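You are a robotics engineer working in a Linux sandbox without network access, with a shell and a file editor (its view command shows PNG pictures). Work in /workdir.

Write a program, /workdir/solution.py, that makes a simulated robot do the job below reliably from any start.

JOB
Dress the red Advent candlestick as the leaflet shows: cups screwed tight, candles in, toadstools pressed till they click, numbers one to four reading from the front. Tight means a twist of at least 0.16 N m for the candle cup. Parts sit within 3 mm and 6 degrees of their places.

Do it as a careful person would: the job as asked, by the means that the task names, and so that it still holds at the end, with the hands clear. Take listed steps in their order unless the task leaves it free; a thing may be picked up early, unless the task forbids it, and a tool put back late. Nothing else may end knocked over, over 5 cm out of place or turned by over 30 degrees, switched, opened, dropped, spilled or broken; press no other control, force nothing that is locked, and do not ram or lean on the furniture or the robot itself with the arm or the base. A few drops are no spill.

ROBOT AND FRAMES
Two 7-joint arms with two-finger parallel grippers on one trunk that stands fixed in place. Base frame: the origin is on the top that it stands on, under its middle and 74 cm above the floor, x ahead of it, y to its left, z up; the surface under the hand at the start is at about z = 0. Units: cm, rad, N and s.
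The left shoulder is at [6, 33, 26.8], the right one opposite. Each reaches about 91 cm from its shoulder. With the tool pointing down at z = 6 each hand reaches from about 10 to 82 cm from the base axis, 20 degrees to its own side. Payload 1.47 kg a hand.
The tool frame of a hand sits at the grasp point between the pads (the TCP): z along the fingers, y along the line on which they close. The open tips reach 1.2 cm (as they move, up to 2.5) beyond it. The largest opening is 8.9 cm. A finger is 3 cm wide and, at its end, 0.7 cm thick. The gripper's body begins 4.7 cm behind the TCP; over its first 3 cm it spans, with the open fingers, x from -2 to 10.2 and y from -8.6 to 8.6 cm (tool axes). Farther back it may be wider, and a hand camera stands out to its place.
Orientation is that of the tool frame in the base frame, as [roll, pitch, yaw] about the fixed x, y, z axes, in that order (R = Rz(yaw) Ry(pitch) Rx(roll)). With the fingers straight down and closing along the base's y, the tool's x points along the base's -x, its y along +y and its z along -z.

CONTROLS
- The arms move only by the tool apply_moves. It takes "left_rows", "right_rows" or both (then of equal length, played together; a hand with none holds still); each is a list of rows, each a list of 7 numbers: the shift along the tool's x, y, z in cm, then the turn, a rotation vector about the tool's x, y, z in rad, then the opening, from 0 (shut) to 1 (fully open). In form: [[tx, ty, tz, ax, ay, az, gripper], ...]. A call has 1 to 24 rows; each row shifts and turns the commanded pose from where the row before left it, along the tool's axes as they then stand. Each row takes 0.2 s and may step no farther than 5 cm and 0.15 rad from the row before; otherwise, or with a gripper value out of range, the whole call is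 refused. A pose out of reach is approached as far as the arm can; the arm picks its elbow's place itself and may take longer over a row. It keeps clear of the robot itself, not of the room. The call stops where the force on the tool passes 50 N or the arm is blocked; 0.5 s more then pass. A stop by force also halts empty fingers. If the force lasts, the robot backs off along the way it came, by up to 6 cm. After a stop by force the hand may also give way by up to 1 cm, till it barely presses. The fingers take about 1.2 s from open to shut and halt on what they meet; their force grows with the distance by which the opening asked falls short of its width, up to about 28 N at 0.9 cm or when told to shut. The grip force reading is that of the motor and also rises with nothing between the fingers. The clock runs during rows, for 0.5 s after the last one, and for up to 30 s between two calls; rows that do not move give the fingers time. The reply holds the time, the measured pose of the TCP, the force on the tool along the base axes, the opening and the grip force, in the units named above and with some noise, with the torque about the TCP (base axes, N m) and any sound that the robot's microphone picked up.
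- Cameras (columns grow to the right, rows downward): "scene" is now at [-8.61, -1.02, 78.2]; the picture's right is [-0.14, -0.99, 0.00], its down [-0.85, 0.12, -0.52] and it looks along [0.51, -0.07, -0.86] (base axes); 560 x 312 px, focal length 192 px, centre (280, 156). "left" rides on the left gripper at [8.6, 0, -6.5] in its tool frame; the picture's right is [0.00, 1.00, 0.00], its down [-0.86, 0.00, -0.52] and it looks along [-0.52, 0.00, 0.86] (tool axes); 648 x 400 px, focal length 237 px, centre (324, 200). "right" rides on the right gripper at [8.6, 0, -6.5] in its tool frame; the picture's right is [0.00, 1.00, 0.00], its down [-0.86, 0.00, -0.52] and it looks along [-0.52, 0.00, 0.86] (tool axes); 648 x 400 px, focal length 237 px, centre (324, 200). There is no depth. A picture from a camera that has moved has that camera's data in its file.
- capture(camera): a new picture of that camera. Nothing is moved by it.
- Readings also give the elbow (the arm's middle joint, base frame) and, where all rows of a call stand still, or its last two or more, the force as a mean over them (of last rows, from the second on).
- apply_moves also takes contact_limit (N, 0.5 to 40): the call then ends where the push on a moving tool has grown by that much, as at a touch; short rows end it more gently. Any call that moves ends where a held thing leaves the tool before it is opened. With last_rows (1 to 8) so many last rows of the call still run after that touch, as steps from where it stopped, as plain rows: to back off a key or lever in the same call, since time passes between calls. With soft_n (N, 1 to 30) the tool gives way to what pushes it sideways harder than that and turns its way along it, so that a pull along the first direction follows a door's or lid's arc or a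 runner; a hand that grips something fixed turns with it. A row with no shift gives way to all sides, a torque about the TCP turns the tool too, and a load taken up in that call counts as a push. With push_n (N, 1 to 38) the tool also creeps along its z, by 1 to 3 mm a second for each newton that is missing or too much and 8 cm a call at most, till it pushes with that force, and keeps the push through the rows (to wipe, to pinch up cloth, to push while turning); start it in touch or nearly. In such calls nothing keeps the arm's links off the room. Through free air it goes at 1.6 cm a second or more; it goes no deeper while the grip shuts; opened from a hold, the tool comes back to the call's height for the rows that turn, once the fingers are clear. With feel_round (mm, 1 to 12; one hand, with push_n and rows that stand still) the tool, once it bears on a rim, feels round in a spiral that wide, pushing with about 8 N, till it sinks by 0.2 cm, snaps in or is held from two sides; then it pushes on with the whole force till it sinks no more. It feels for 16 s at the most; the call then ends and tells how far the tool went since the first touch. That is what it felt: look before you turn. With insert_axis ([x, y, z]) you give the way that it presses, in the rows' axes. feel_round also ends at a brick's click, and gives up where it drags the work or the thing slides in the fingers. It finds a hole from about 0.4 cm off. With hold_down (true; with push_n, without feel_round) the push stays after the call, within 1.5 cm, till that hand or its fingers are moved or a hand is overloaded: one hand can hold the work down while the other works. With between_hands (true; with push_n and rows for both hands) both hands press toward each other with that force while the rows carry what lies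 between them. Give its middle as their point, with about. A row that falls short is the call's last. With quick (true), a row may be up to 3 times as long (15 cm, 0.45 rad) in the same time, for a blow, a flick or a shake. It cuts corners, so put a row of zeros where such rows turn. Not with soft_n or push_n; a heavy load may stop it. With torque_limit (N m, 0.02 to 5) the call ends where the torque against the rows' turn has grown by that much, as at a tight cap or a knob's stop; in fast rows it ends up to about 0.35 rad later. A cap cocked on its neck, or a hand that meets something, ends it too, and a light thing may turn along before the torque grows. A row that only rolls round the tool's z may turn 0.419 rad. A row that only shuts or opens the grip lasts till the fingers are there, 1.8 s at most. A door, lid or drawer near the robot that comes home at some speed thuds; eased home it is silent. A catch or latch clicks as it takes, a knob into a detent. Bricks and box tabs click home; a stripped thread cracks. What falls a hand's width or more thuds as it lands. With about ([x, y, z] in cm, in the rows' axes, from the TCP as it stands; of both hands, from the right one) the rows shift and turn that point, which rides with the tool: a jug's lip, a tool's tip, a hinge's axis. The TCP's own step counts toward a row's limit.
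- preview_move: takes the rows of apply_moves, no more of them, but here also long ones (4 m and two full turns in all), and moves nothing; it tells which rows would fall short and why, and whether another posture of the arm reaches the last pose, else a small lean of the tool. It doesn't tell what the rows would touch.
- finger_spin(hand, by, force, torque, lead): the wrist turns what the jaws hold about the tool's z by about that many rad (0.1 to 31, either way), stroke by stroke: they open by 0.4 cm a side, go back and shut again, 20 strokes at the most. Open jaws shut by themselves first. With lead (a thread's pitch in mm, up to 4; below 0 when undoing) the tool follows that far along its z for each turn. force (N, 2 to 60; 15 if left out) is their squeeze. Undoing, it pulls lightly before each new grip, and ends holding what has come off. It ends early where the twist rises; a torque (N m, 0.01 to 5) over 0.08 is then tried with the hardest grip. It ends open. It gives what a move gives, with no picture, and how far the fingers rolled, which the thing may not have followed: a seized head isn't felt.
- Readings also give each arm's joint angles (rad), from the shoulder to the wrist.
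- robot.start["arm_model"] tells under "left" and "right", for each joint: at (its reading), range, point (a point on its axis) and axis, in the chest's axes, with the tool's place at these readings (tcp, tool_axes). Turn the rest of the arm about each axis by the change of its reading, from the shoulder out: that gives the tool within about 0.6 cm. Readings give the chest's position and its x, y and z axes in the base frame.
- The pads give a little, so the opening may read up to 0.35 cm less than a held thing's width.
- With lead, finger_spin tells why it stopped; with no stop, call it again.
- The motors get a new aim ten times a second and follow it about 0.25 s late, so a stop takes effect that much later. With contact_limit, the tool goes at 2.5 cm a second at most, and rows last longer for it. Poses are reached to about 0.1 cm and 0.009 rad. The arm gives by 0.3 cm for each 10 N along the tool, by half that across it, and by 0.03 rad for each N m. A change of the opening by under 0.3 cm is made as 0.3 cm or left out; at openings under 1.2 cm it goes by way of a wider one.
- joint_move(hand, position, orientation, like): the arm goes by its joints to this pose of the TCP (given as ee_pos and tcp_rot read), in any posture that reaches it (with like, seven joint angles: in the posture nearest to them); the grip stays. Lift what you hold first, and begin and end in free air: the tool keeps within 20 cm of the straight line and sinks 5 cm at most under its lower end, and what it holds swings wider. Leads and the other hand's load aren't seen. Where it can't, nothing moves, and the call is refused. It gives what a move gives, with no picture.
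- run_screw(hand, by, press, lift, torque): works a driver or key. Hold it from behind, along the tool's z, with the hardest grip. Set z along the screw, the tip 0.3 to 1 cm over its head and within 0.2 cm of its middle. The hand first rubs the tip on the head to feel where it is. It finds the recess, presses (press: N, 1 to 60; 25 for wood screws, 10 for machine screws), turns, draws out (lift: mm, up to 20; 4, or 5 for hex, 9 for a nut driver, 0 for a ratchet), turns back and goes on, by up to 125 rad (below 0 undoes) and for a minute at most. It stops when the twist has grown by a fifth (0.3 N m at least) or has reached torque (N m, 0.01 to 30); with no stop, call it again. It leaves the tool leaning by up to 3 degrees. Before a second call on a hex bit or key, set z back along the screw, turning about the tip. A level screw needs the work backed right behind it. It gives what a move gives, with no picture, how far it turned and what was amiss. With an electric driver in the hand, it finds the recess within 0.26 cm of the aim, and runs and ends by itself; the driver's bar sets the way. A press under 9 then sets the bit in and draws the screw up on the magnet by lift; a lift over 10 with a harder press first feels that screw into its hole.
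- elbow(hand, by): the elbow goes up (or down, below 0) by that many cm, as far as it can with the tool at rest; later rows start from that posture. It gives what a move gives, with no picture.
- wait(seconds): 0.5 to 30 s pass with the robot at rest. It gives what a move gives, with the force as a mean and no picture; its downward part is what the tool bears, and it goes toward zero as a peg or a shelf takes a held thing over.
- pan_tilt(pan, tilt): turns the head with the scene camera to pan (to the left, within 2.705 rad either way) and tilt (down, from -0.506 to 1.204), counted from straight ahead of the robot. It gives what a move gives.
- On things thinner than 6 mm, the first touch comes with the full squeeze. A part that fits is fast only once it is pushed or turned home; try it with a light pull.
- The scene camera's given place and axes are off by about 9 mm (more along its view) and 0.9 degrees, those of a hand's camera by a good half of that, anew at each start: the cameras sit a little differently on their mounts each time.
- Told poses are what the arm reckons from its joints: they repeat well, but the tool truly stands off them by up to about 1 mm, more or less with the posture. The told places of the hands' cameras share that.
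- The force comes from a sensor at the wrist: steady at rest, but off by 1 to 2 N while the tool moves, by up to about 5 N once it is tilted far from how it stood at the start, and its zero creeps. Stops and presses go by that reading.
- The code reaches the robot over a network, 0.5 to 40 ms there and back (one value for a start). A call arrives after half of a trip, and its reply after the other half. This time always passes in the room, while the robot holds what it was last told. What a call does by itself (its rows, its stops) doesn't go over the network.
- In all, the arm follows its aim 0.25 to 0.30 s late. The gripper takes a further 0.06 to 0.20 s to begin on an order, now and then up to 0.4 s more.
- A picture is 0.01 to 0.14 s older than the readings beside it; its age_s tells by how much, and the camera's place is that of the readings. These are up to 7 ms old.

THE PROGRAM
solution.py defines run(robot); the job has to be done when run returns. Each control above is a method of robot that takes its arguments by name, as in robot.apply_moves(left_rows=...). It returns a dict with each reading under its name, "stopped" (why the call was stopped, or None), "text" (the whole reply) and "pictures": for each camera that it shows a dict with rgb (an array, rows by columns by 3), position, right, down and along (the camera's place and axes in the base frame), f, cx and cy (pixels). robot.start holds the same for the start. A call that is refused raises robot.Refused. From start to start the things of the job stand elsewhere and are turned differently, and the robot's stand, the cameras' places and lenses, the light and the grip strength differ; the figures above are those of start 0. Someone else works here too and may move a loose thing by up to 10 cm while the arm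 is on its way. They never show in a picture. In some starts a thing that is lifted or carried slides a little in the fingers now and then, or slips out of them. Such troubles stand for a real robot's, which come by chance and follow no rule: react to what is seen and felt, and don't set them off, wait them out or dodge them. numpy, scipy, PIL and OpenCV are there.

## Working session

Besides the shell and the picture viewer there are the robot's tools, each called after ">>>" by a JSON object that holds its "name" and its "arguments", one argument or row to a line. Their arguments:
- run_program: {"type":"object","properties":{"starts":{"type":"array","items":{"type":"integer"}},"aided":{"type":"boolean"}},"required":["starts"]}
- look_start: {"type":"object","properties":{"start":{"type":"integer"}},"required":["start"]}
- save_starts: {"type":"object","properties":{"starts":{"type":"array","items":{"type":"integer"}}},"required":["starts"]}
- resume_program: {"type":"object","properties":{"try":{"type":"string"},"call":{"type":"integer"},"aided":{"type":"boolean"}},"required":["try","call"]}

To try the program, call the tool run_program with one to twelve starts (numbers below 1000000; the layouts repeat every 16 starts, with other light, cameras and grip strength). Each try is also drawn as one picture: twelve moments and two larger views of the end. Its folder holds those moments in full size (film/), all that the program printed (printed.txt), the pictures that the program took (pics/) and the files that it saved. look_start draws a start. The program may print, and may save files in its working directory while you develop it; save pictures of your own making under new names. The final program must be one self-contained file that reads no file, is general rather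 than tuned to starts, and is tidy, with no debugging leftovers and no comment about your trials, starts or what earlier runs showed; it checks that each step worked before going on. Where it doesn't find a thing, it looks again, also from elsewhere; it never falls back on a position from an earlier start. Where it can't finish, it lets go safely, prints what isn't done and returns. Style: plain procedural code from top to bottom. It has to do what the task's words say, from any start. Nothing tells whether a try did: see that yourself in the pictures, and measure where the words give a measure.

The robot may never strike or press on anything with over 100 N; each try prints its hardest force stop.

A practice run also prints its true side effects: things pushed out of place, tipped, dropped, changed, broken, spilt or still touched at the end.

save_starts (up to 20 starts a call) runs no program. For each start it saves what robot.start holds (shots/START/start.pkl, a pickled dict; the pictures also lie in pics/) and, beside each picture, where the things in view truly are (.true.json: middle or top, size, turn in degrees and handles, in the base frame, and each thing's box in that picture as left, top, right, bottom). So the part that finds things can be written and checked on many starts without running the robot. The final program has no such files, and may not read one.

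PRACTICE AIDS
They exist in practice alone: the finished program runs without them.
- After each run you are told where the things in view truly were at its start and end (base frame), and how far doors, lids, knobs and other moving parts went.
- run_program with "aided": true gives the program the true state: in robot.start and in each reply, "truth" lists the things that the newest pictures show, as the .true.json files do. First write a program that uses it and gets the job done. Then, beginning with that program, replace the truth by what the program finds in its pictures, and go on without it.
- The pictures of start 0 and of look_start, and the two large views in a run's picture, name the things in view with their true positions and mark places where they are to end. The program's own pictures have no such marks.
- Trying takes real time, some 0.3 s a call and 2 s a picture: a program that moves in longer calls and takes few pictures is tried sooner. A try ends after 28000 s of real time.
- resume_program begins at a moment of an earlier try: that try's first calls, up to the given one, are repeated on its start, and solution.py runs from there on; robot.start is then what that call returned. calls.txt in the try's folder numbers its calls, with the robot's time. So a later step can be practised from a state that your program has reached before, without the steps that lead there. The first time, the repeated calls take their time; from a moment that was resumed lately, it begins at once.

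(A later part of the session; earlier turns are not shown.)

```bash
cd /workdir && cat src/1_head.py src/2_shapes.py src/3_see.py
```

```text
"""Dresses the Advent candlestick in the leaflet's order: cups, toadstools, numbers, candles.

Lengths are in cm, poses are 4 x 4 matrices in the base frame. A part's frame has its origin
in the middle of its lower end and z up its axis. The trough's frame lies in the middle of
its top, with x to the right and y to the back, as seen from its front.
Things are found by matching their outlines to the edges in the pictures.
"""
import cv2
import numpy as np
from scipy.ndimage import gaussian_filter1d
from scipy.optimize import linear_sum_assignment
from scipy.spatial.transform import Rotation

SIDE = {"left": 1, "right": -1}
FULL_OPENING = 8.88
ELBOW_OUT = [1.4, -0.6, -0.9, 2.3, -0.6, 1.3, 0.0]
UP = np.array([0.0, 0.0, 1.0])
FINGERS_DOWN = np.diag([-1.0, 1.0, -1.0, 1.0])

BOARD_TOP, BOARD_HALF = 0.94, np.array([17, 43])
TROUGH_HEIGHT, TROUGH_HALF = 3.16, np.array([17, 5])
BLOCK_HEIGHT = 1.2
STUDS = [(x, 2.0) for x in (-12.6, -4.2, 4.2, 12.6)]
HOLES = [(x, -1.2) for x in (-8.4, 0.0, 8.4)]
SLOTS = [(x, -3.0) for x in (-12.6, -4.2, 4.2, 12.6)]
NUMBERS = ("number one", "number two", "number three", "number four")
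JOBS = [*(("cup", s) for s in STUDS), *(("toadstool", h) for h in HOLES), *zip(NUMBERS, SLOTS),
        *(("candle", s) for s in STUDS)]
SEATED, TIGHT = 0.06, 0.24
HARDEST_PRESS = 39
NO_ROOM = -15

# A part stands "foot" above the board, hidden up to "holder", or lies at one of its "tilts" about x and y. The fingers
# take it where it is "width" wide, their tips "tips" above its lower end; when it lies, at "waist", "girth" wide.
# Above the trough's top, its lower end meets the socket at "mouth", is let go at "rest" and ends at "home".
SIGN = dict(length=6.1, foot=0.2, holder=1.45, width=0.6, tips=2.4, waist=1.65, girth=3.0,
            mouth=0.0, rest=-1.2, home=-1.2,
            tilts=[(a, 0) for a in range(-90, 91, 18)] + [(0, a) for a in (-121, -105, -93, -76, 76, 93, 105, 121)])
PARTS = {
    "cup": dict(length=3.74, foot=0.0, holder=0.0, width=3.05, tips=1.85, waist=1.47, girth=4.0,
                mouth=1.1, rest=0.38, home=0.0, tilts=((102, 0), (60, 0))),
    "toadstool": dict(length=5.05, foot=0.2, holder=1.38, width=2.95, tips=1.8, waist=3.6, girth=2.95,
                      mouth=0.0, rest=-1.2, home=-1.2, tilts=((92, 0), (73, 0), (157, 0))),
    "candle": dict(length=11.93, foot=0.0, holder=1.7, width=2.2, tips=7.6, waist=7.0, girth=2.2,
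                   mouth=3.74, rest=1.58, home=1.58, tilts=((90, 0),)),
    **{number: SIGN for number in NUMBERS},
}

# Bounds on the logarithms of red over green and of green over blue, with the board taken for grey,
# and the share of a part that has to lie within them; half of that will do if it is upside down.
COLOURS = {"cup": ((-0.1, 0.6), (0.8, 9), 0.3), "toadstool": ((0.9, -9), (9, 9), 0.55),
           "candle": ((-0.3, -0.3), (0.3, 0.7), 0.4)}

state = {}


# ---------------------------------------------------------------- poses

def frame(place=(0, 0, 0), turn=(0, 0, 0)):
    """The pose with this place and this rotation vector."""
    pose = np.eye(4)
    pose[:3, :3] = Rotation.from_rotvec(np.array(turn, float)).as_matrix()
    pose[:3, 3] = place
    return pose


def inverse(pose):
    return np.linalg.inv(pose)


def carry(pose, points):
    return np.asarray(points, float) @ pose[:3, :3].T + pose[:3, 3]


def shifted(pose, by):
    pose = pose.copy()
    pose[:3, 3] += by
    return pose


def raised(pose, by):
    return shifted(pose, by * UP)


def turn_of(pose):
    return Rotation.from_matrix(pose[:3, :3]).as_rotvec()


def bearing(v):
    return np.arctan2(v[1], v[0])


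def unit(v):
    return v / (np.linalg.norm(v, axis=-1, keepdims=True) + 1e-12)


def upright(pose):
    return pose[2, 2] > 0.975


def upside_down(pose):
    return pose[2, 2] < -0.7


def tool_pose(place, heading, lean=0.0, roll=0.0):
    """Fingers down, the camera looking along heading; lean swings the fingers away from the camera."""
    pose = frame(place)
    pose[:3, :3] = Rotation.from_euler("ZXY", [heading, roll, -lean]).as_matrix()
    return pose @ FINGERS_DOWN


def tool_angles(pose):
    heading, roll, lean = Rotation.from_matrix((pose @ FINGERS_DOWN)[:3, :3]).as_euler("ZXY")
    return np.array([heading, -lean, roll])


def lattice(xs, ys, zs):
    return np.stack(np.meshgrid(xs, ys, zs), -1).reshape(-1, 3).astype(float)


def grid(reach, step):
    ticks = np.arange(-reach, reach + 0.001, step)
    return lattice(ticks, ticks, [0])


# ---------------------------------------------------------------- what the things look like

def circle(x, y, radius, count=16):
    angles = np.arange(count) * 2 * np.pi / count
    return np.column_stack([x + radius * np.cos(angles), y + radius * np.sin(angles)])


def rectangle(x, y, half_x, half_y):
    return np.array([x, y]) + np.array([[-1, -1], [1, -1], [1, 1], [-1, 1]]) * [half_x, half_y]


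def along_sides(polygon, step):
    """Evenly spread points on a closed polygon, with the direction of its side at each."""
    points, directions = [], []
    for a, b in zip(polygon, np.roll(polygon, -1, axis=0)):
        count = max(1, round(np.linalg.norm(b - a) / step))
        points += [a + (b - a) * (k + 0.5) / count for k in range(count)]
        directions += [unit(b - a)] * count
    return np.array(points), np.array(directions)


def corners(polygon):
    sides = unit(np.roll(polygon, -1, axis=0) - polygon)
    return polygon[(sides * np.roll(sides, 1, axis=0)).sum(1) < 0.85]


def on_stencil(points):
    return np.asarray(points) * 40 + [120, 20]


def stencil(polygon):
    return cv2.fillPoly(np.zeros((540, 240), np.uint8), [np.int32(np.round(on_stencil(polygon)))], 1)


def solid_shape(section, **pieces):
    """Joins the pieces of a shape. Its bulk is a thinned cloud of all its points, to keep clear of."""
    shape = {name: np.concatenate(points) for name, points in pieces.items()}
    bulk = np.concatenate(pieces["edges"] + pieces.get("skin", []))
    bulk = bulk[np.unique(np.round(bulk / 0.7), axis=0, return_index=True)[1]]
    return {**shape, "section": cv2.erode(section, np.ones((3, 3))), "bulk": bulk}


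def turned_shape(profile):
    """A round part, from its radii and heights counted anticlockwise."""
    profile = np.array(profile, float)
    edges, tangents, skin, normals = [], [], [], []
    for radius, height in corners(profile):
        if radius > 0.2:
            ring = circle(0, 0, 1, int(radius * 21))
            edges.append(np.insert(radius * ring, 2, height, axis=1))
            tangents.append(np.insert(ring[:, ::-1] * [-1, 1], 2, 0, axis=1))
    ring = circle(0, 0, 1, 48)
    for (radius, height), (outward, upward) in zip(*along_sides(profile, 0.22)):
        if radius > 0.2 and upward > 0.05:
            skin.append(np.insert(radius * ring, 2, height, axis=1))
            normals.append(np.insert(upward * ring, 2, -outward, axis=1))
    return solid_shape(stencil(profile), edges=edges, tangents=tangents, skin=skin, normals=normals)


def slab_shape(section, half):
    """A thing cut from a slab that is twice half thick, from its section in x and z."""
    edges, tangents = [], []
    for border in cv2.findContours(section, cv2.RETR_LIST, cv2.CHAIN_APPROX_NONE)[0]:
        polygon = (cv2.approxPolyDP(border, 1.5, True)[:, 0] - on_stencil([0, 0])) / 40
        points, directions = along_sides(polygon, 0.35)
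        for face in (-half, half):
            edges.append(np.insert(points, 1, face, axis=1))
            tangents.append(np.insert(directions, 1, 0, axis=1))
        for across in np.arange(0.13 - half, half, 0.34):
            edges.append(np.insert(corners(polygon), 1, across, axis=1))
            tangents.append(np.tile([0, 1, 0], (len(corners(polygon)), 1)))
    return {**solid_shape(section, edges=edges, tangents=tangents), "half": half}


def sign_shape(stroke):
    """A sign, from the middle line of its numeral."""
    section = stencil(rectangle(0, 0.6, 0.8, 0.6)) | stencil(rectangle(0, 1.55, 1.5, 0.35))
    shape = slab_shape(cv2.polylines(section, [np.int32(np.round(on_stencil(stroke)))], False, 1, 26), 0.3)
    return {**shape, "core": np.insert([*stroke, (-0.5, 0.4), (0.5, 0.4), (-1.2, 1.55), (1.2, 1.55)], 1, 0, axis=1)}


def flat_shape(borders):
    points, directions = (np.concatenate(a) for a in zip(*[along_sides(b, 0.5) for b in borders]))
    return {"edges": np.insert(points, 2, 0, axis=1), "tangents": np.insert(directions, 2, 0, axis=1)}


MOSS = [rectangle(0, 0, 16.3, 4.3), *(circle(x, y, 1.2)[::-1] for x, y in STUDS),
        *(circle(x, y, 0.8, 14)[::-1] for x, y in HOLES), *(rectangle(x, y, 1.6, 0.62)[::-1] for x, y in SLOTS)]
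DOME = [(1.5 * np.cos(a), 3.75 + 1.3 * np.sin(a)) for a in np.linspace(0, np.pi / 2, 10)]
SHAPES = {
    "board": flat_shape([rectangle(0, 0, *BOARD_HALF)]),
    "trough": {**flat_shape(MOSS), "bulk": np.r_[lattice(np.linspace(-17, 17, 25), np.linspace(-5, 5, 8), [0]),
                                                 np.insert(STUDS, 2, 1.1, axis=1)]},
    "cup": turned_shape([(0, 0), (1.2, 0), (1.2, 1.4), (2.0, 1.4), (2.0, 1.54), (1.53, 1.54), (1.53, 3.74),
                         (1.23, 3.74), (1.15, 1.58), (0, 1.58)]),
    "candle": turned_shape([(0, 0), (1.1, 0), (1.1, 10.75), (0.37, 11.93), (0, 11.93)]),
    "toadstool": turned_shape([(0, 0), (0.29, 0), (0.29, 1.2), (0.78, 1.2), (0.55, 3.3), (1.48, 3.3), *DOME]),
    "ring": turned_shape([(0.35, 0), (1.1, 0), (1.1, 1.38), (0.35, 1.38)]),
    "collar": turned_shape([(1.2, 0), (1.8, 0), (1.8, 1.7), (1.2, 1.7)]),
    "block": slab_shape(stencil(rectangle(0, BLOCK_HEIGHT / 2, 2.05, BLOCK_HEIGHT / 2)), 1.2),
    "number one": sign_shape([(-0.68, 4.85), (0.15, 5.78), (0.15, 2.0)]),
    "number two": sign_shape([(-0.85, 5.1), (-0.56, 5.6), (0.08, 5.77), (0.68, 5.5), (0.95, 4.92), (0.65, 4.1),
                              (-0.8, 2.35), (0.9, 2.35)]),
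    "number three": sign_shape([(-0.9, 5.45), (-0.15, 5.8), (0.6, 5.45), (0.82, 4.9), (0.0, 4.05), (0.84, 3.5),
                                (0.87, 2.65), (0.2, 2.3), (-0.9, 2.33)]),
    "number four": sign_shape([(1.2, 3.15), (-1.13, 3.15), (0.5, 5.75), (0.5, 2.0)]),
}
HOLDERS = {"toadstool": "ring", "candle": "collar"}


def bulk(kind, pose):
    return carry(pose, SHAPES[kind]["bulk"])


def surface(kind):
    return np.concatenate([SHAPES[kind][name] for name in ("edges", "skin") if name in SHAPES[kind]])


def middle(kind, pose):
    return carry(pose, SHAPES[kind]["edges"].mean(0))


def fingertip(opening):
    """How far the tips stand beyond the TCP."""
    return np.sqrt(5.5 ** 2 - (opening / 2 - 0.9) ** 2) - 3.0


def hand_boxes(opening):
    """The hand as boxes in the tool frame, each as its lower and upper corner: four of the body, then the fingers."""
    tip, gap = fingertip(opening), opening / 2
    boxes = [[[-2.2, -5.2, -8], [2.2, 5.2, -4.7]], [[-3.8, -5.2, -15], [3.8, 5.2, -8]],
             [[-5, -5, -27], [5, 5, -15]], [[3.8, -1.7, -10], [10.2, 1.7, -4.7]]]
    for near, far, top, end in ((0, 0.7, -1, 0), (0, 1.3, -4, -1), (0, 2.2, -5.2, -4), (0.5, 4.3, -8, -5.2)):
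        for a, b in ((gap + near, gap + far), (-gap - far, -gap - near)):
            boxes.append([[-1.5, a, tip + top], [1.5, b, tip + end]])
    return np.array(boxes)


def box_corners(boxes):
    return boxes[:, lattice([0, 1], [0, 1], [0, 1]).astype(int), [0, 1, 2]]


# ---------------------------------------------------------------- pictures

def view_of(picture, name):
    """A picture with its field of edges: their doubled direction, at a length that stays below 1."""
    rgb = picture["rgb"].astype(np.float32)
    told = np.eye(4)
    told[:3] = np.column_stack([picture[key] for key in ("right", "down", "along", "position")])
    light = np.log(cv2.GaussianBlur(rgb, (0, 0), 0.7) + 14)
    slope = (cv2.Sobel(light, -1, 1, 0) + 1j * cv2.Sobel(light, -1, 0, 1)) / 8
    doubled = (slope ** 2).sum(2)
    doubled /= abs(doubled) + 0.045 ** 2
    return {"camera": name, "told": told, "f": picture["f"], "centre": np.array([picture["cx"], picture["cy"]]) - 0.5,
            "rgb": rgb, "field": np.dstack([doubled.real, doubled.imag]).astype(np.float32),
            "open": np.ones(rgb.shape[:2], np.float32), "blurred": {}}


def without(view, clouds):
    """The view with the patches left out that these clouds of points cover."""
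    free = np.ones_like(view["open"])
    for points in clouds:
        cv2.fillConvexPoly(free, cv2.convexHull(np.int32(project(view, points).clip(-3000, 3000))), 0)
    free = cv2.erode(free, np.ones((5, 5)))
    return {**view, "open": view["open"] * free, "field": view["field"] * free[..., None], "blurred": {}}


def camera(view):
    return view["told"] @ state["mount"][view["camera"]]


def project(view, points):
    local = carry(inverse(camera(view)), points)
    return view["f"] * local[..., :2] / np.maximum(local[..., 2:], 0.5) + view["centre"]


def sample(image, pixels):
    if not pixels.size:
        return np.zeros(pixels.shape[:2] + image.shape[2:], image.dtype)
    return cv2.remap(image, pixels.astype(np.float32), None, cv2.INTER_LINEAR)


# ---------------------------------------------------------------- matching outlines

def over(name, half, points):
    return (abs(carry(inverse(state[name]), points)[..., :2]) < half).all(-1)


def ground(points):
    """The height of the table, the board or the trough under these points."""
    moss = points[..., 2] - carry(inverse(state["trough"]), points)[..., 2]
    return np.where(over("trough", TROUGH_HALF, points), moss, BOARD_TOP * over("board", BOARD_HALF, points))


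def hidden_below(kind, pose):
    """The height up to which a standing part is hidden by its holder or by the trough."""
    if kind not in PARTS or not upright(pose):
        return -np.inf
    return max(BOARD_TOP + PARTS[kind]["holder"], ground(pose[:3, 3])) - 0.05


def outline(kind, pose, view):
    """The points of a thing that show as edges, and the direction across the edge at each."""
    shape, eye = SHAPES[kind], carry(inverse(pose), camera(view)[:3, 3])
    points = shape["edges"]
    across = unit(np.cross(eye - points, shape["tangents"]))
    if "skin" in shape:
        grazing = abs((unit(eye - shape["skin"]) * shape["normals"]).sum(1)) < 0.066
        points, across = np.r_[points, shape["skin"][grazing]], np.r_[across, shape["normals"][grazing]]
    shown = carry(pose, points)[:, 2] > hidden_below(kind, pose)
    if "section" in shape:
        x, y, z = (points[:, None] + unit(eye - points)[:, None] * np.geomspace(0.12, 6, 30)[:, None]).T
        x, y = (np.hypot(x, y), 0) if "skin" in shape else (x, y)
        solid = sample(shape["section"], on_stencil(np.dstack([x, z]))) & (abs(y) < shape.get("half", 1) - 0.02)
        shown &= ~solid.any(0)
    return carry(pose, points[shown]), across[shown] @ pose[:3, :3].T


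def agreement(kind, pose, views, shifts, blur, least_seen=None):
    """For each shift of the pose, the share of the outline that lies along edges in the pictures."""
    total, seen = np.zeros(len(shifts)), np.zeros(len(shifts))
    for view in views:
        points, across = outline(kind, shifted(pose, shifts.mean(0)), view)
        if not len(points):
            continue
        if blur not in view["blurred"]:
            view["blurred"][blur] = np.dstack([cv2.GaussianBlur(view["field"], (0, 0), blur), view["open"]])
        pick = slice(None, None, 1 + int(len(points) * blur / 120))
        found = sample(view["blurred"][blur], project(view, points[pick] + (shifts - shifts.mean(0))[:, None]))
        x, y = unit(across[pick] @ camera(view)[:3, :2]).T
        total += (found[..., 0] * (x * x - y * y) + found[..., 1] * 2 * x * y).mean(1)
        seen += found[..., 2].mean(1)
    return total / np.maximum(seen, (least_seen or (0.35 if kind == "trough" else 0.55)) * len(views))


def match(kind, pose, views, least_seen=None):
    return agreement(kind, pose, views, np.zeros((1, 3)), 0.5, least_seen)[0]


def best_shift(kind, poses, views, shifts, blur=1.5):
    scores = np.array([agreement(kind, pose, views, shifts, blur) for pose in poses])
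    which, where = np.unravel_index(scores.argmax(), scores.shape)
    return shifted(poses[which], shifts[where])


def gaps(kind, pose, view, reach):
    """Outline points that have an edge within reach pixels: place, pixels per cm of shift, and gap in pixels."""
    points, across = outline(kind, pose, view)
    eye = camera(view)
    flat = across @ eye[:3, :2]
    steps = np.arange(-reach - 1.5, reach + 1.51, 0.25)
    pixels = project(view, points)[:, None] + steps[:, None] * unit(flat)[:, None]
    colours = sample(view["rgb"], pixels)
    change = gaussian_filter1d(colours, 2.5, axis=1, order=1) * 4 / (colours.mean((1, 2), keepdims=True) + 12)
    change = change[..., 1] - change[..., 0] if kind == "trough" else np.linalg.norm(change, axis=2)
    before, here, after = change[:, 5:-7], change[:, 6:-6], change[:, 7:-5]
    peaks = np.where((here >= before) & (here > after), here, 0) / (1 + (steps[6:-6] / reach) ** 2)
    rows, best = np.arange(len(points)), peaks.argmax(1)
    a, b, c = before[rows, best], here[rows, best], after[rows, best]
    gap = steps[6:-6][best] + 0.125 * (a - c) / np.minimum(a - 2 * b + c, -1e-6)
    good = (peaks[rows, best] > 0.035) & (sample(view["open"], pixels).min(1) > 0.99)
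    scale = view["f"] / np.maximum((points - eye[:3, 3]) @ eye[:3, 2], 0.5) / np.linalg.norm(flat, axis=1)
    return points[good], (across * scale[:, None])[good], gap[good]


def slopes(points, across, pivot):
    """How the gaps change with a shift and a turn about the pivot, in the pivot's axes."""
    return np.column_stack([across @ pivot[:3, :3], np.cross(points - pivot[:3, 3], across) @ pivot[:3, :3]])


def solve(slope, gap, reach, drift, spread):
    """A robust least squares step; drift is the way gone so far and spread what is likely of it."""
    step, firmness = np.zeros(len(spread)), 1 / np.maximum(spread, 1e-5) ** 2
    for _ in range(4):
        weighted = slope.T / (1 + ((gap - slope @ step) / max(0.45, reach / 4)) ** 2)
        step = np.linalg.solve(weighted @ slope + np.diag(firmness), weighted @ gap - firmness * drift)
    return step


def refine(kind, pose, views, spread, reaches=(3, 2, 1.5, 1.5), pivot=None):
    """Fits the pose to the pictures; spread tells how far it may shift along and turn about the pivot's axes."""
    drift = np.zeros(6)
    pivot = frame(middle(kind, pose)) if pivot is None else pivot
    for reach in reaches:
        points, across, gap = (np.concatenate(a) for a in zip(*[gaps(kind, pose, v, reach) for v in views]))
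        step = solve(slopes(points, across, pivot), gap, reach, drift, np.array(spread))
        pose, drift = pivot @ frame(step[:3], step[3:]) @ inverse(pivot) @ pose, drift + step
    return pose


# ---------------------------------------------------------------- finding the trough and the board

def trough_in(view):
    poses = [frame([34, 0, BOARD_TOP + TROUGH_HEIGHT], a * UP) for a in np.radians(np.arange(0, 360, 3))]
    return best_shift("trough", poses, [view], grid(24, 0.8))


def board_in(view, trough):
    poses = [frame([*trough[:2, 3], BOARD_TOP], a * UP) for a in np.radians(np.arange(-10, 10.1, 1))]
    return best_shift("board", poses, [view], grid(28, 0.7))


def trough_near(rough, view, reach, degrees, depths=(0,)):
    """The trough's pose in one picture: within reach of the rough one, turned by one of the degrees."""
    poses = [shifted(rough, depth * camera(view)[:3, 2]) @ frame(turn=angle * UP)
             for angle in np.radians(degrees) for depth in depths]
    pose = best_shift("trough", poses, [view], grid(reach, 0.3), 2.5)
    return refine("trough", pose, [view], [2, 2, 2, 0.1, 0.1, 0.1], (8, 6, 4, 3, 2, 1.5))


def height_over_board(trough):
    """How far the trough's bottom, where it is over the board, would hang above it."""
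    bottom = carry(inverse(state["board"]) @ trough, lattice(np.linspace(-17, 17, 35), range(-5, 6), [-TROUGH_HEIGHT]))
    over = (abs(bottom[:, :2]) < BOARD_HALF).all(1)
    return bottom[over, 2].min() if over.any() else bottom[:, 2].min() + BOARD_TOP


def calibrate(hand, views, rough):
    """Finds the trough, and how the hand's camera sits on its mount, in pictures taken from several sides."""
    either_way = [a + half for a in range(-4, 5, 2) for half in (0, 180)]
    fits = [(trough_near(rough, view, 4.5, either_way, np.arange(-3, 3.1)), view) for view in views]
    pose = max(fits, key=lambda fit: match("trough", fit[0], [fit[1]]))[0]
    marks = []
    for fit, view in fits:
        if match("trough", fit, [view]) > 0.6 and fit[:3, 0] @ pose[:3, 0] > 0:
            points, across, gap = gaps("trough", fit, view, 2)
            ray = unit(points + across * (gap / (across ** 2).sum(1))[:, None] - camera(view)[:3, 3])
            plane = unit(across - ray * (across * ray).sum(1, keepdims=True))
            marks.append((view, carry(inverse(fit), points), plane @ camera(view)[:3, :3]))
    if len(marks) < 3:
        return None
    drift, spread = np.zeros(12), np.array([5, 5, 0.002, 0.1, 0.1, 0.5, 1, 1, 1, 0.02, 0.02, 0.02])
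    for reach in (30, 8, 2, 2, 2, 2):
        pose = raised(pose, -height_over_board(pose))
        rows, gap = [], []
        for view, local, plane in marks:
            eye, points = camera(view), carry(pose, local)
            across = plane @ eye[:3, :3].T * view["f"] / np.linalg.norm(points - eye[:3, 3], axis=1, keepdims=True)
            rows.append(np.column_stack([slopes(points, across, pose), -slopes(points, across, eye)]))
            gap.append(((eye[:3, 3] - points) * across).sum(1))
        step = solve(np.concatenate(rows), np.concatenate(gap), reach, drift, spread)
        pose, drift = pose @ frame(step[:3], step[3:6]), drift + step
        state["mount"][hand] = state["mount"][hand] @ frame(step[6:9], step[9:])
    return pose
```

```bash
cd /workdir && cat src/4_spot.py src/5_move.py
```

```text
# ---------------------------------------------------------------- finding the parts

def attitudes(kind, lying):
    """Poses in which a thing can rest on level ground, with its middle over the origin."""
    headings = np.arange(0, 360 if lying else 180 if kind == "block" else 1, 10 if kind in NUMBERS else 15)
    for tilt in PARTS[kind]["tilts"] if lying else [(0, 0)]:
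        for heading in headings:
            pose = frame(turn=np.radians(heading) * UP) @ frame(turn=np.radians([*tilt, 0]))
            foot = PARTS[kind]["foot"] if kind in PARTS and not lying else 0
            yield shifted(pose, [*-middle(kind, pose)[:2], foot - bulk(kind, pose)[:, 2].min()])


def fitted(kind, pose, views, reach=0.8):
    """A thing near this pose, fitted to the pictures."""
    turn = 0.3 if "half" in SHAPES[kind] else 0
    spread = [0.5, 0.5, 0.1, 0.01, 0.01, turn] if upright(pose) else [0.5, 0.5, 0.2, 0.2, 0.2, 0.3]
    pose = refine(kind, best_shift(kind, [pose], views, grid(reach, 0.2), 1.0), views, spread)
    return {"kind": kind, "pose": pose, "match": match(kind, pose, views), "views": views}


def colours_at(points, views):
    """The logarithms of the colours that the views show at these points."""
    found = [(view, project(view, points)[None]) for view in views]
    return np.log(6 + np.concatenate([sample(view["rgb"], at)[sample(view["open"], at) > 0.99] for view, at in found]))


def board_tints(views):
    """The logarithms of red over green and of green over blue that the views show on the board."""
    greys = colours_at(carry(state["board"], lattice(range(-15, 16, 2), range(-41, 42, 2), [0])), views)
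    return -np.median(np.diff(greys), axis=0) if len(greys) else np.zeros(2)


def right_colour(part):
    if part["kind"] not in COLOURS:
        return True
    core = lattice([-0.6, 0, 0.6], [-0.6, 0, 0.6], PARTS[part["kind"]]["waist"] + np.array([0, 0.4, 0.8]))
    tints = -np.diff(colours_at(carry(part["pose"], core), part["views"])) - board_tints(part["views"])
    low, high, share = COLOURS[part["kind"]]
    return ((tints > low) & (tints < high)).all(1).sum() > share * len(tints) / (1 + upside_down(part["pose"]))


def pale_patches(view):
    """Where the picture shows something narrow that is lighter than what lies round it, and neither red nor green."""
    light = np.log(cv2.GaussianBlur(view["rgb"], (0, 0), 0.8) + 6)
    lighter = cv2.morphologyEx(light, cv2.MORPH_TOPHAT, np.ones((21, 21)))[..., 1:].max(2) > 0.3
    pale = lighter & (abs(light[..., 0] - light[..., 1] - board_tints([view])[0] - 0.13) < 0.26)
    return cv2.medianBlur(np.float32(pale), 3) * view["open"]


def paleness(kind, pose, views, shifts):
    """For each shift of the pose, the share of a sign that lies on pale patches. Other things need none."""
    if kind not in NUMBERS:
        return np.ones(len(shifts))
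    points = carry(pose, SHAPES[kind]["core"]) + shifts[:, None]
    pale, seen = (sum(sample(view[name], project(view, points)).mean(1) for view in views) for name in ("pale", "open"))
    return pale / np.maximum(seen, 0.85 * len(views))


def clash(one, other):
    """Whether two things would take the same room."""
    a, b = (carry(part["pose"], np.outer(np.linspace(0.15, 0.85, 8), UP) * SHAPES[part["kind"]]["edges"][:, 2].max())
            for part in (one, other))
    return np.linalg.norm(a[:, None] - b, axis=2).min() < 1.1


def likely_spots(kind, views, centre):
    """Places on the ground round the centre that have edges near them in the pictures, or else the kind's colour."""
    spots = centre + grid(22, 0.4)
    spots = spots[carry(inverse(state["board"]), spots)[:, 0] < BOARD_HALF[0] - 1.5]
    for part in state["loose"] + placed_parts():
        spots = spots[np.linalg.norm((spots - middle(part["kind"], part["pose"]))[:, :2], axis=1) > 1.5]
    spots[:, 2] = ground(spots)
    hints = []
    for view in views:
        if kind == "toadstool":
            red = np.float32(view["rgb"][..., 0] > 1.3 * view["rgb"][..., 1:].sum(2) + 10)
            busy = cv2.blur(red, (41, 41)) > 0.03
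        elif kind in NUMBERS:
            busy = cv2.blur(view["pale"], (17, 17)) > 0.15
        else:
            busy = cv2.blur(np.linalg.norm(view["field"], axis=2), (21, 21)) > 0.2
        hints.append(sample(np.float32(busy), project(view, spots + 2 * UP)[None])[0])
    return spots[np.mean(hints, axis=0) > 0.45]


def sightings(kind, lying, views, centre):
    """The likeliest poses of a kind of thing round the centre."""
    views = [{**view, "pale": pale_patches(view)} for view in views] if kind in NUMBERS else views
    poses, spots, found = list(attitudes(kind, lying)), likely_spots(kind, views, centre), []
    tiles = np.unique(spots[:, :2] // (9 if len(poses) > 1 else 4), axis=0, return_inverse=True)[1].ravel()
    scores = np.array([paleness(kind, pose, views, spots) ** 2 for pose in poses])
    scores[scores < 0.4] = 0
    for row, pose in zip(scores, poses):
        for tile in np.unique(tiles[row > 0]):
            chosen = (tiles == tile) & (row > 0)
            row[chosen] *= agreement(kind, pose, views, spots[chosen], 1.5)
    while len(found) < (25 if kind in NUMBERS else 10) and scores.max(initial=0) > 0.1:
        which, where = np.unravel_index(scores.argmax(), scores.shape)
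        found.append(fitted(kind, shifted(poses[which], spots[where]), views))
        similar = [np.linalg.norm(turn_of(inverse(poses[which]) @ pose)) < 1 for pose in poses]
        scores[np.ix_(similar, np.linalg.norm(spots - spots[where], axis=1) < 2)] = 0
    return [thing for thing in found if paleness(kind, thing["pose"], views, np.zeros((1, 3))) > 0.75]


def best_of(kinds, lying, surveys):
    found = [thing for kind in set(kinds) for survey in surveys for thing in sightings(kind, lying, **survey)]
    return sorted(found, key=lambda thing: -thing["match"])


def find_holders(surveys):
    """Finds the blocks that the signs stand in and the empty rings of the toadstools."""
    for kind, count, least in (("block", 4, 0.4), ("ring", 3, 0.55)):
        for thing in best_of([kind], False, surveys):
            place = thing["pose"][:3, 3]
            free = over("board", BOARD_HALF, place) and not over("trough", TROUGH_HALF + 1, place)
            if count and free and thing["match"] > least and not any(clash(thing, other) for other in state["holders"]):
                state["holders"].append(thing)
                count -= 1


def missing():
    """The kinds of the parts that are neither in place nor known to lie about."""
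    kinds = [job[0] for job in JOBS if job not in state["placed"]]
    for part in state["loose"]:
        kinds.remove(part["kind"])
    return kinds


def admit(parts, least):
    """Takes sightings for true that match well enough; better than that where a close look has refuted one before."""
    for part in parts:
        doubt = 0.06 * sum(other["kind"] == part["kind"] and clash(part, other) for other in state["refuted"])
        if part["match"] > least + doubt and part["kind"] in missing() and right_colour(part):
            if not any(clash(part, other) for other in state["loose"] + placed_parts()):
                state["loose"].append(part)


def empty_blocks():
    return [block for block in state["holders"]
            if block["kind"] == "block" and not any(clash(block, part) for part in state["loose"])]


def signs_in_blocks(surveys):
    """The missing signs, shared out among the blocks so that they match best in all."""
    blocks, numbers, table = empty_blocks(), [number for number in NUMBERS if number in missing()], []
    for block in blocks:
        views = min(surveys, key=lambda survey: np.linalg.norm(survey["centre"] - block["pose"][:3, 3]))["views"]
        poses = [block["pose"] @ frame(PARTS[NUMBERS[0]]["foot"] * UP, half * UP) for half in (0, np.pi)]
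        table.append([max((fitted(number, pose, views, 0) for pose in poses), key=lambda sign: sign["match"])
                      for number in numbers])
    scores = np.reshape([[sign["match"] for sign in row] for row in table], (len(blocks), len(numbers)))
    return [table[row][column] for row, column in zip(*linear_sum_assignment(-scores))]


def find_parts(surveys, lenience=0.0):
    """Adds the missing parts that the surveys show to the loose ones. Any long edge is half a lying candle."""
    admit(signs_in_blocks(surveys), 0.27 - lenience)
    admit(best_of(set(missing()) - set(NUMBERS), False, surveys), 0.5 - lenience)
    admit(best_of(set(missing()) - {"candle"}, True, surveys), 0.34 - lenience)
    admit(best_of(set(missing()) & {"candle"}, True, surveys), 0.56 - 2 * lenience)


# ---------------------------------------------------------------- moving the arms

def order(name, **arguments):
    reply = getattr(state["robot"], name)(**arguments)
    if "left_ee_pos" in reply:
        state["reading"] = reply
    if any(sound in reply["text"].partition("heard")[2] for sound in ("snap", "click")):
        state["clicked"] = True
    return reply


def reading(hand, name):
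    return state["reading"][hand + "_" + name]


def tool(hand):
    pose = frame(reading(hand, "ee_pos"))
    pose[:3, :3] = Rotation.from_euler("xyz", reading(hand, "tcp_rot")).as_matrix()
    return pose


def azimuth(hand, pose):
    """Direction from the shoulder to the wrist."""
    return bearing(carry(pose, [0, 0, -20]) - [6, 33 * SIDE[hand], 0])


def wrist_angle(hand, pose):
    """About where the last joint stands with the tool in this pose and the elbow up."""
    return (SIDE[hand] * (tool_angles(pose)[0] - azimuth(hand, pose))) % (2 * np.pi) - np.pi


def unwound(hand, pose, joint):
    """The tool's angles, with the heading counted through as the last joint sees it."""
    angles = tool_angles(pose)
    expected = azimuth(hand, pose) + SIDE[hand] * (np.pi + joint)
    angles[0] += 2 * np.pi * np.round((expected - angles[0]) / (2 * np.pi))
    return angles


def rows_through(start, poses, opening):
    rows = []
    for pose in poses:
        step = inverse(start) @ pose
        rows.append([*step[:3, 3].tolist(), *turn_of(step).tolist(), float(opening / FULL_OPENING)])
        start = pose
    return rows


def line(start, end, step=3.0):
    turn = turn_of(inverse(start) @ end)
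    way = end[:3, 3] - start[:3, 3]
    count = int(max(1, np.ceil(np.linalg.norm(way) / step), np.ceil(np.linalg.norm(turn) / 0.12)))
    return [shifted(start, way * k / count) @ frame(turn=turn * k / count) for k in range(1, count + 1)]


def sweep(hand, start, end):
    """Poses from start to end that turn the way the wrist can go."""
    first = unwound(hand, start, reading(hand, "joint angles")[6])
    turn = unwound(hand, end, wrist_angle(hand, end)) - first
    way = end[:3, 3] - start[:3, 3]
    count = int(max(1, np.ceil(np.linalg.norm(way) / 4.4), np.ceil(np.linalg.norm(turn) / 0.125)))
    return [tool_pose(start[:3, 3] + way * k / count, *(first + turn * k / count)) for k in range(1, count + 1)]


def follow(hand, poses, opening=None, **options):
    """Leads the tool through the poses. Returns the reply of the last call made."""
    if opening is not None:
        state["opening"][hand] = opening
    while poses:
        part = (line(state["aim"][hand], poses[0], 4.9)[:-1] + poses)
        part, poses = part[:24], part[24:]
        rows = rows_through(state["aim"][hand], part, state["opening"][hand])
        reply = order("apply_moves", **{hand + "_rows": rows}, **options)
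        if reply["stopped"] or "push_n" in options or not arrived(hand, part[-1]):
            state["aim"][hand] = tool(hand)
        else:
            off = inverse(part[-1]) @ tool(hand)
            state["aim"][hand] = part[-1] @ frame(0.4 * off[:3, 3], 0.4 * turn_of(off))
        if reply["stopped"]:
            break
    return reply


def move(hand, pose, step=3.0, **options):
    return follow(hand, line(state["aim"][hand], pose, step), **options)


def rise(hand, by):
    return move(hand, raised(state["aim"][hand], by), 1.5)


def hold_still(hand, **options):
    return follow(hand, [state["aim"][hand]] * 3, **options)


def set_fingers(hand, opening):
    state["opening"][hand] = opening
    return order("apply_moves", **{hand + "_rows": [[0, 0, 0, 0, 0, 0, float(opening / FULL_OPENING)]]})


def arrived(hand, pose):
    miss = inverse(pose) @ tool(hand)
    return np.linalg.norm(miss[:3, 3]) < 0.4 and np.linalg.norm(turn_of(miss)) < 0.04


def settle_at(hand, pose):
    """Corrects the tool's place until it stands over the pose to about half a millimetre."""
    for _ in range(4):
        reply = follow(hand, line(state["aim"][hand], pose) + [pose])
        if reply["stopped"] or np.linalg.norm((tool(hand) - pose)[:2, 3]) < 0.05 and arrived(hand, pose):
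            break
    return arrived(hand, pose)


def holding(hand):
    return state["load"] is not None and reading(hand, "opening") > 0.5 * state["load"]["width"]


# ---------------------------------------------------------------- keeping clear

def socket_pose(socket, height, angle=0.0):
    return state["trough"] @ frame([*socket, height], angle * UP)


def placed_parts():
    return [{"kind": kind, "pose": socket_pose(socket, PARTS[kind]["home"])} for kind, socket in state["placed"]]


def obstacles(but=None):
    """Points on everything that stands on the board."""
    things = [{"kind": "trough", "pose": state["trough"]}, *state["holders"], *state["loose"], *placed_parts()]
    return np.concatenate([bulk(thing["kind"], thing["pose"]) for thing in things if thing is not but])


def clearance(hand, pose, boxes, points):
    """How far boxes in the tool frame stay from the points and from the leaflet behind the board,
    and how far the forearm, as a ball on the way from the wrist to the elbow, stays from the points."""
    local = carry(inverse(pose), points)
    local = local[((local > boxes[:, 0].min(0) - 3) & (local < boxes[:, 1].max(0) + 3)).all(1), None]
    beside = np.maximum(boxes[:, 0] - local, local - boxes[:, 1]).max(2)
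    x, _, z = carry(inverse(state["board"]) @ pose, box_corners(boxes).reshape(-1, 3)).T
    behind = (BOARD_HALF[0] + 3 + 0.25 * z - x)[z < 30]
    wrist = carry(pose, -24.7 * UP)
    under = np.linalg.norm(points - wrist - 10 * unit([20, 55 * SIDE[hand], 33] - wrist), axis=1) - 12.3
    return min(room.min(initial=3) for room in (beside, behind, under))


def lowest(pose, boxes):
    return carry(pose, box_corners(boxes))[..., 2].min()


def loaded_hand(hand, opening=None):
    """The hand's boxes, with one more round what it holds and the way that this may slide."""
    boxes = hand_boxes(max(reading(hand, "opening"), opening or 0))
    if not holding(hand):
        return boxes
    points = bulk(state["load"]["kind"], state["load"]["pose"])
    points = np.r_[points, points - 1.8 * state["load"]["pose"][:3, 2]]
    return np.r_[boxes, [[points.min(0), points.max(0)]]]


def route(hand, goal, opening=None):
    """Up, across and down to the goal, as low as lets the hand and its load pass over everything."""
    start, boxes, points = state["aim"][hand], loaded_hand(hand, opening), obstacles()
    for height in np.arange(min(start[2, 3], goal[2, 3], 40), 42, 1.5):
        over_start, over_goal = (raised(p, max(0, height - p[2, 3])) for p in (start, goal))
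        across = sweep(hand, over_start, over_goal)
        if all(min(lowest(p, boxes) - BOARD_TOP, clearance(hand, p, boxes, points)) > 1.4
               for p in [over_start] + across):
            break
    up = line(start, over_start) + [over_start] if height > start[2, 3] + 0.01 else []
    down = [over_goal] + line(over_goal, goal) if height > goal[2, 3] + 0.01 else []
    return up + across + down


def reachable(hand, poses):
    poses = poses[::-1][::len(poses) // 24 + 1][::-1]
    rows = rows_through(state["aim"][hand], poses, state["opening"][hand])
    return "fall short" not in order("preview_move", **{hand + "_rows": rows})["text"]


def swing_to(hand, pose):
    """Goes to the pose by the joints, ending with the elbow outward. Tells whether there is a way."""
    try:
        order("joint_move", hand=hand, position=pose[:3, 3].tolist(), like=ELBOW_OUT,
              orientation=Rotation.from_matrix(pose[:3, :3]).as_euler("xyz").tolist())
    except state["robot"].Refused:
        return False
    state["aim"][hand] = tool(hand)
    return True


def park(hand):
    """Takes the hand out to its side with the elbow outward, a posture that leaves room and reaches close in too.
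    A wrist that has flipped over may get back only by way of a leaning tool."""
    heading = 0.85 * np.pi * SIDE[hand]
    rest, *leaning = (tool_pose([27, 50 * SIDE[hand], 55], heading, lean) @ frame(24 * UP) for lean in (0, 0.4, 0.8))
    if not reachable(hand, route(hand, rest)):
        x, _, z = state["aim"][hand][:3, 3]
        follow(hand, route(hand, shifted(state["aim"][hand], [max(0, 30 - x), 0, max(0, 30 - z)])))
    follow(hand, route(hand, rest))
    if not swing_to(hand, rest) and any(swing_to(hand, pose) for pose in leaning):
        swing_to(hand, rest)
    if arrived(hand, rest):
        state["parked"].add(hand)


def go(hand, goals, above=0.0, opening=None):
    """Goes to stand above the first of the goals that is in reach. Returns that goal, or None."""
    for other in set(SIDE) - state["parked"]:
        if other != hand or reading(hand, "joint angles")[5] < 0 and not holding(hand):
            park(other)
    for last_try in (False, True):
        for goal in goals[:10]:
            poses = route(hand, raised(goal, above), opening)
            if reachable(hand, poses + [goal]):
                state["parked"].discard(hand)
                if follow(hand, poses, opening)["stopped"]:
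                    return None
                if arrived(hand, poses[-1]):
                    return goal
        if last_try or not goals or hand in state["parked"]:
            return None
        park(hand)


def ease(hand, pose, opening, points):
    """How good a place this is for the hand: much room, the wrist well within its range. Below NO_ROOM it is none."""
    boxes = hand_boxes(opening)
    room = min(clearance(hand, pose, boxes, points), lowest(pose, boxes[:4]) - BOARD_TOP - 0.5, 1.2)
    wrist = abs(wrist_angle(hand, pose))
    return room - 3 * (room < 0.12) - 4 * (room < 0) - 20 * (room < -0.3) - 0.1 * wrist - 3 * max(0, wrist - 2.3)
```

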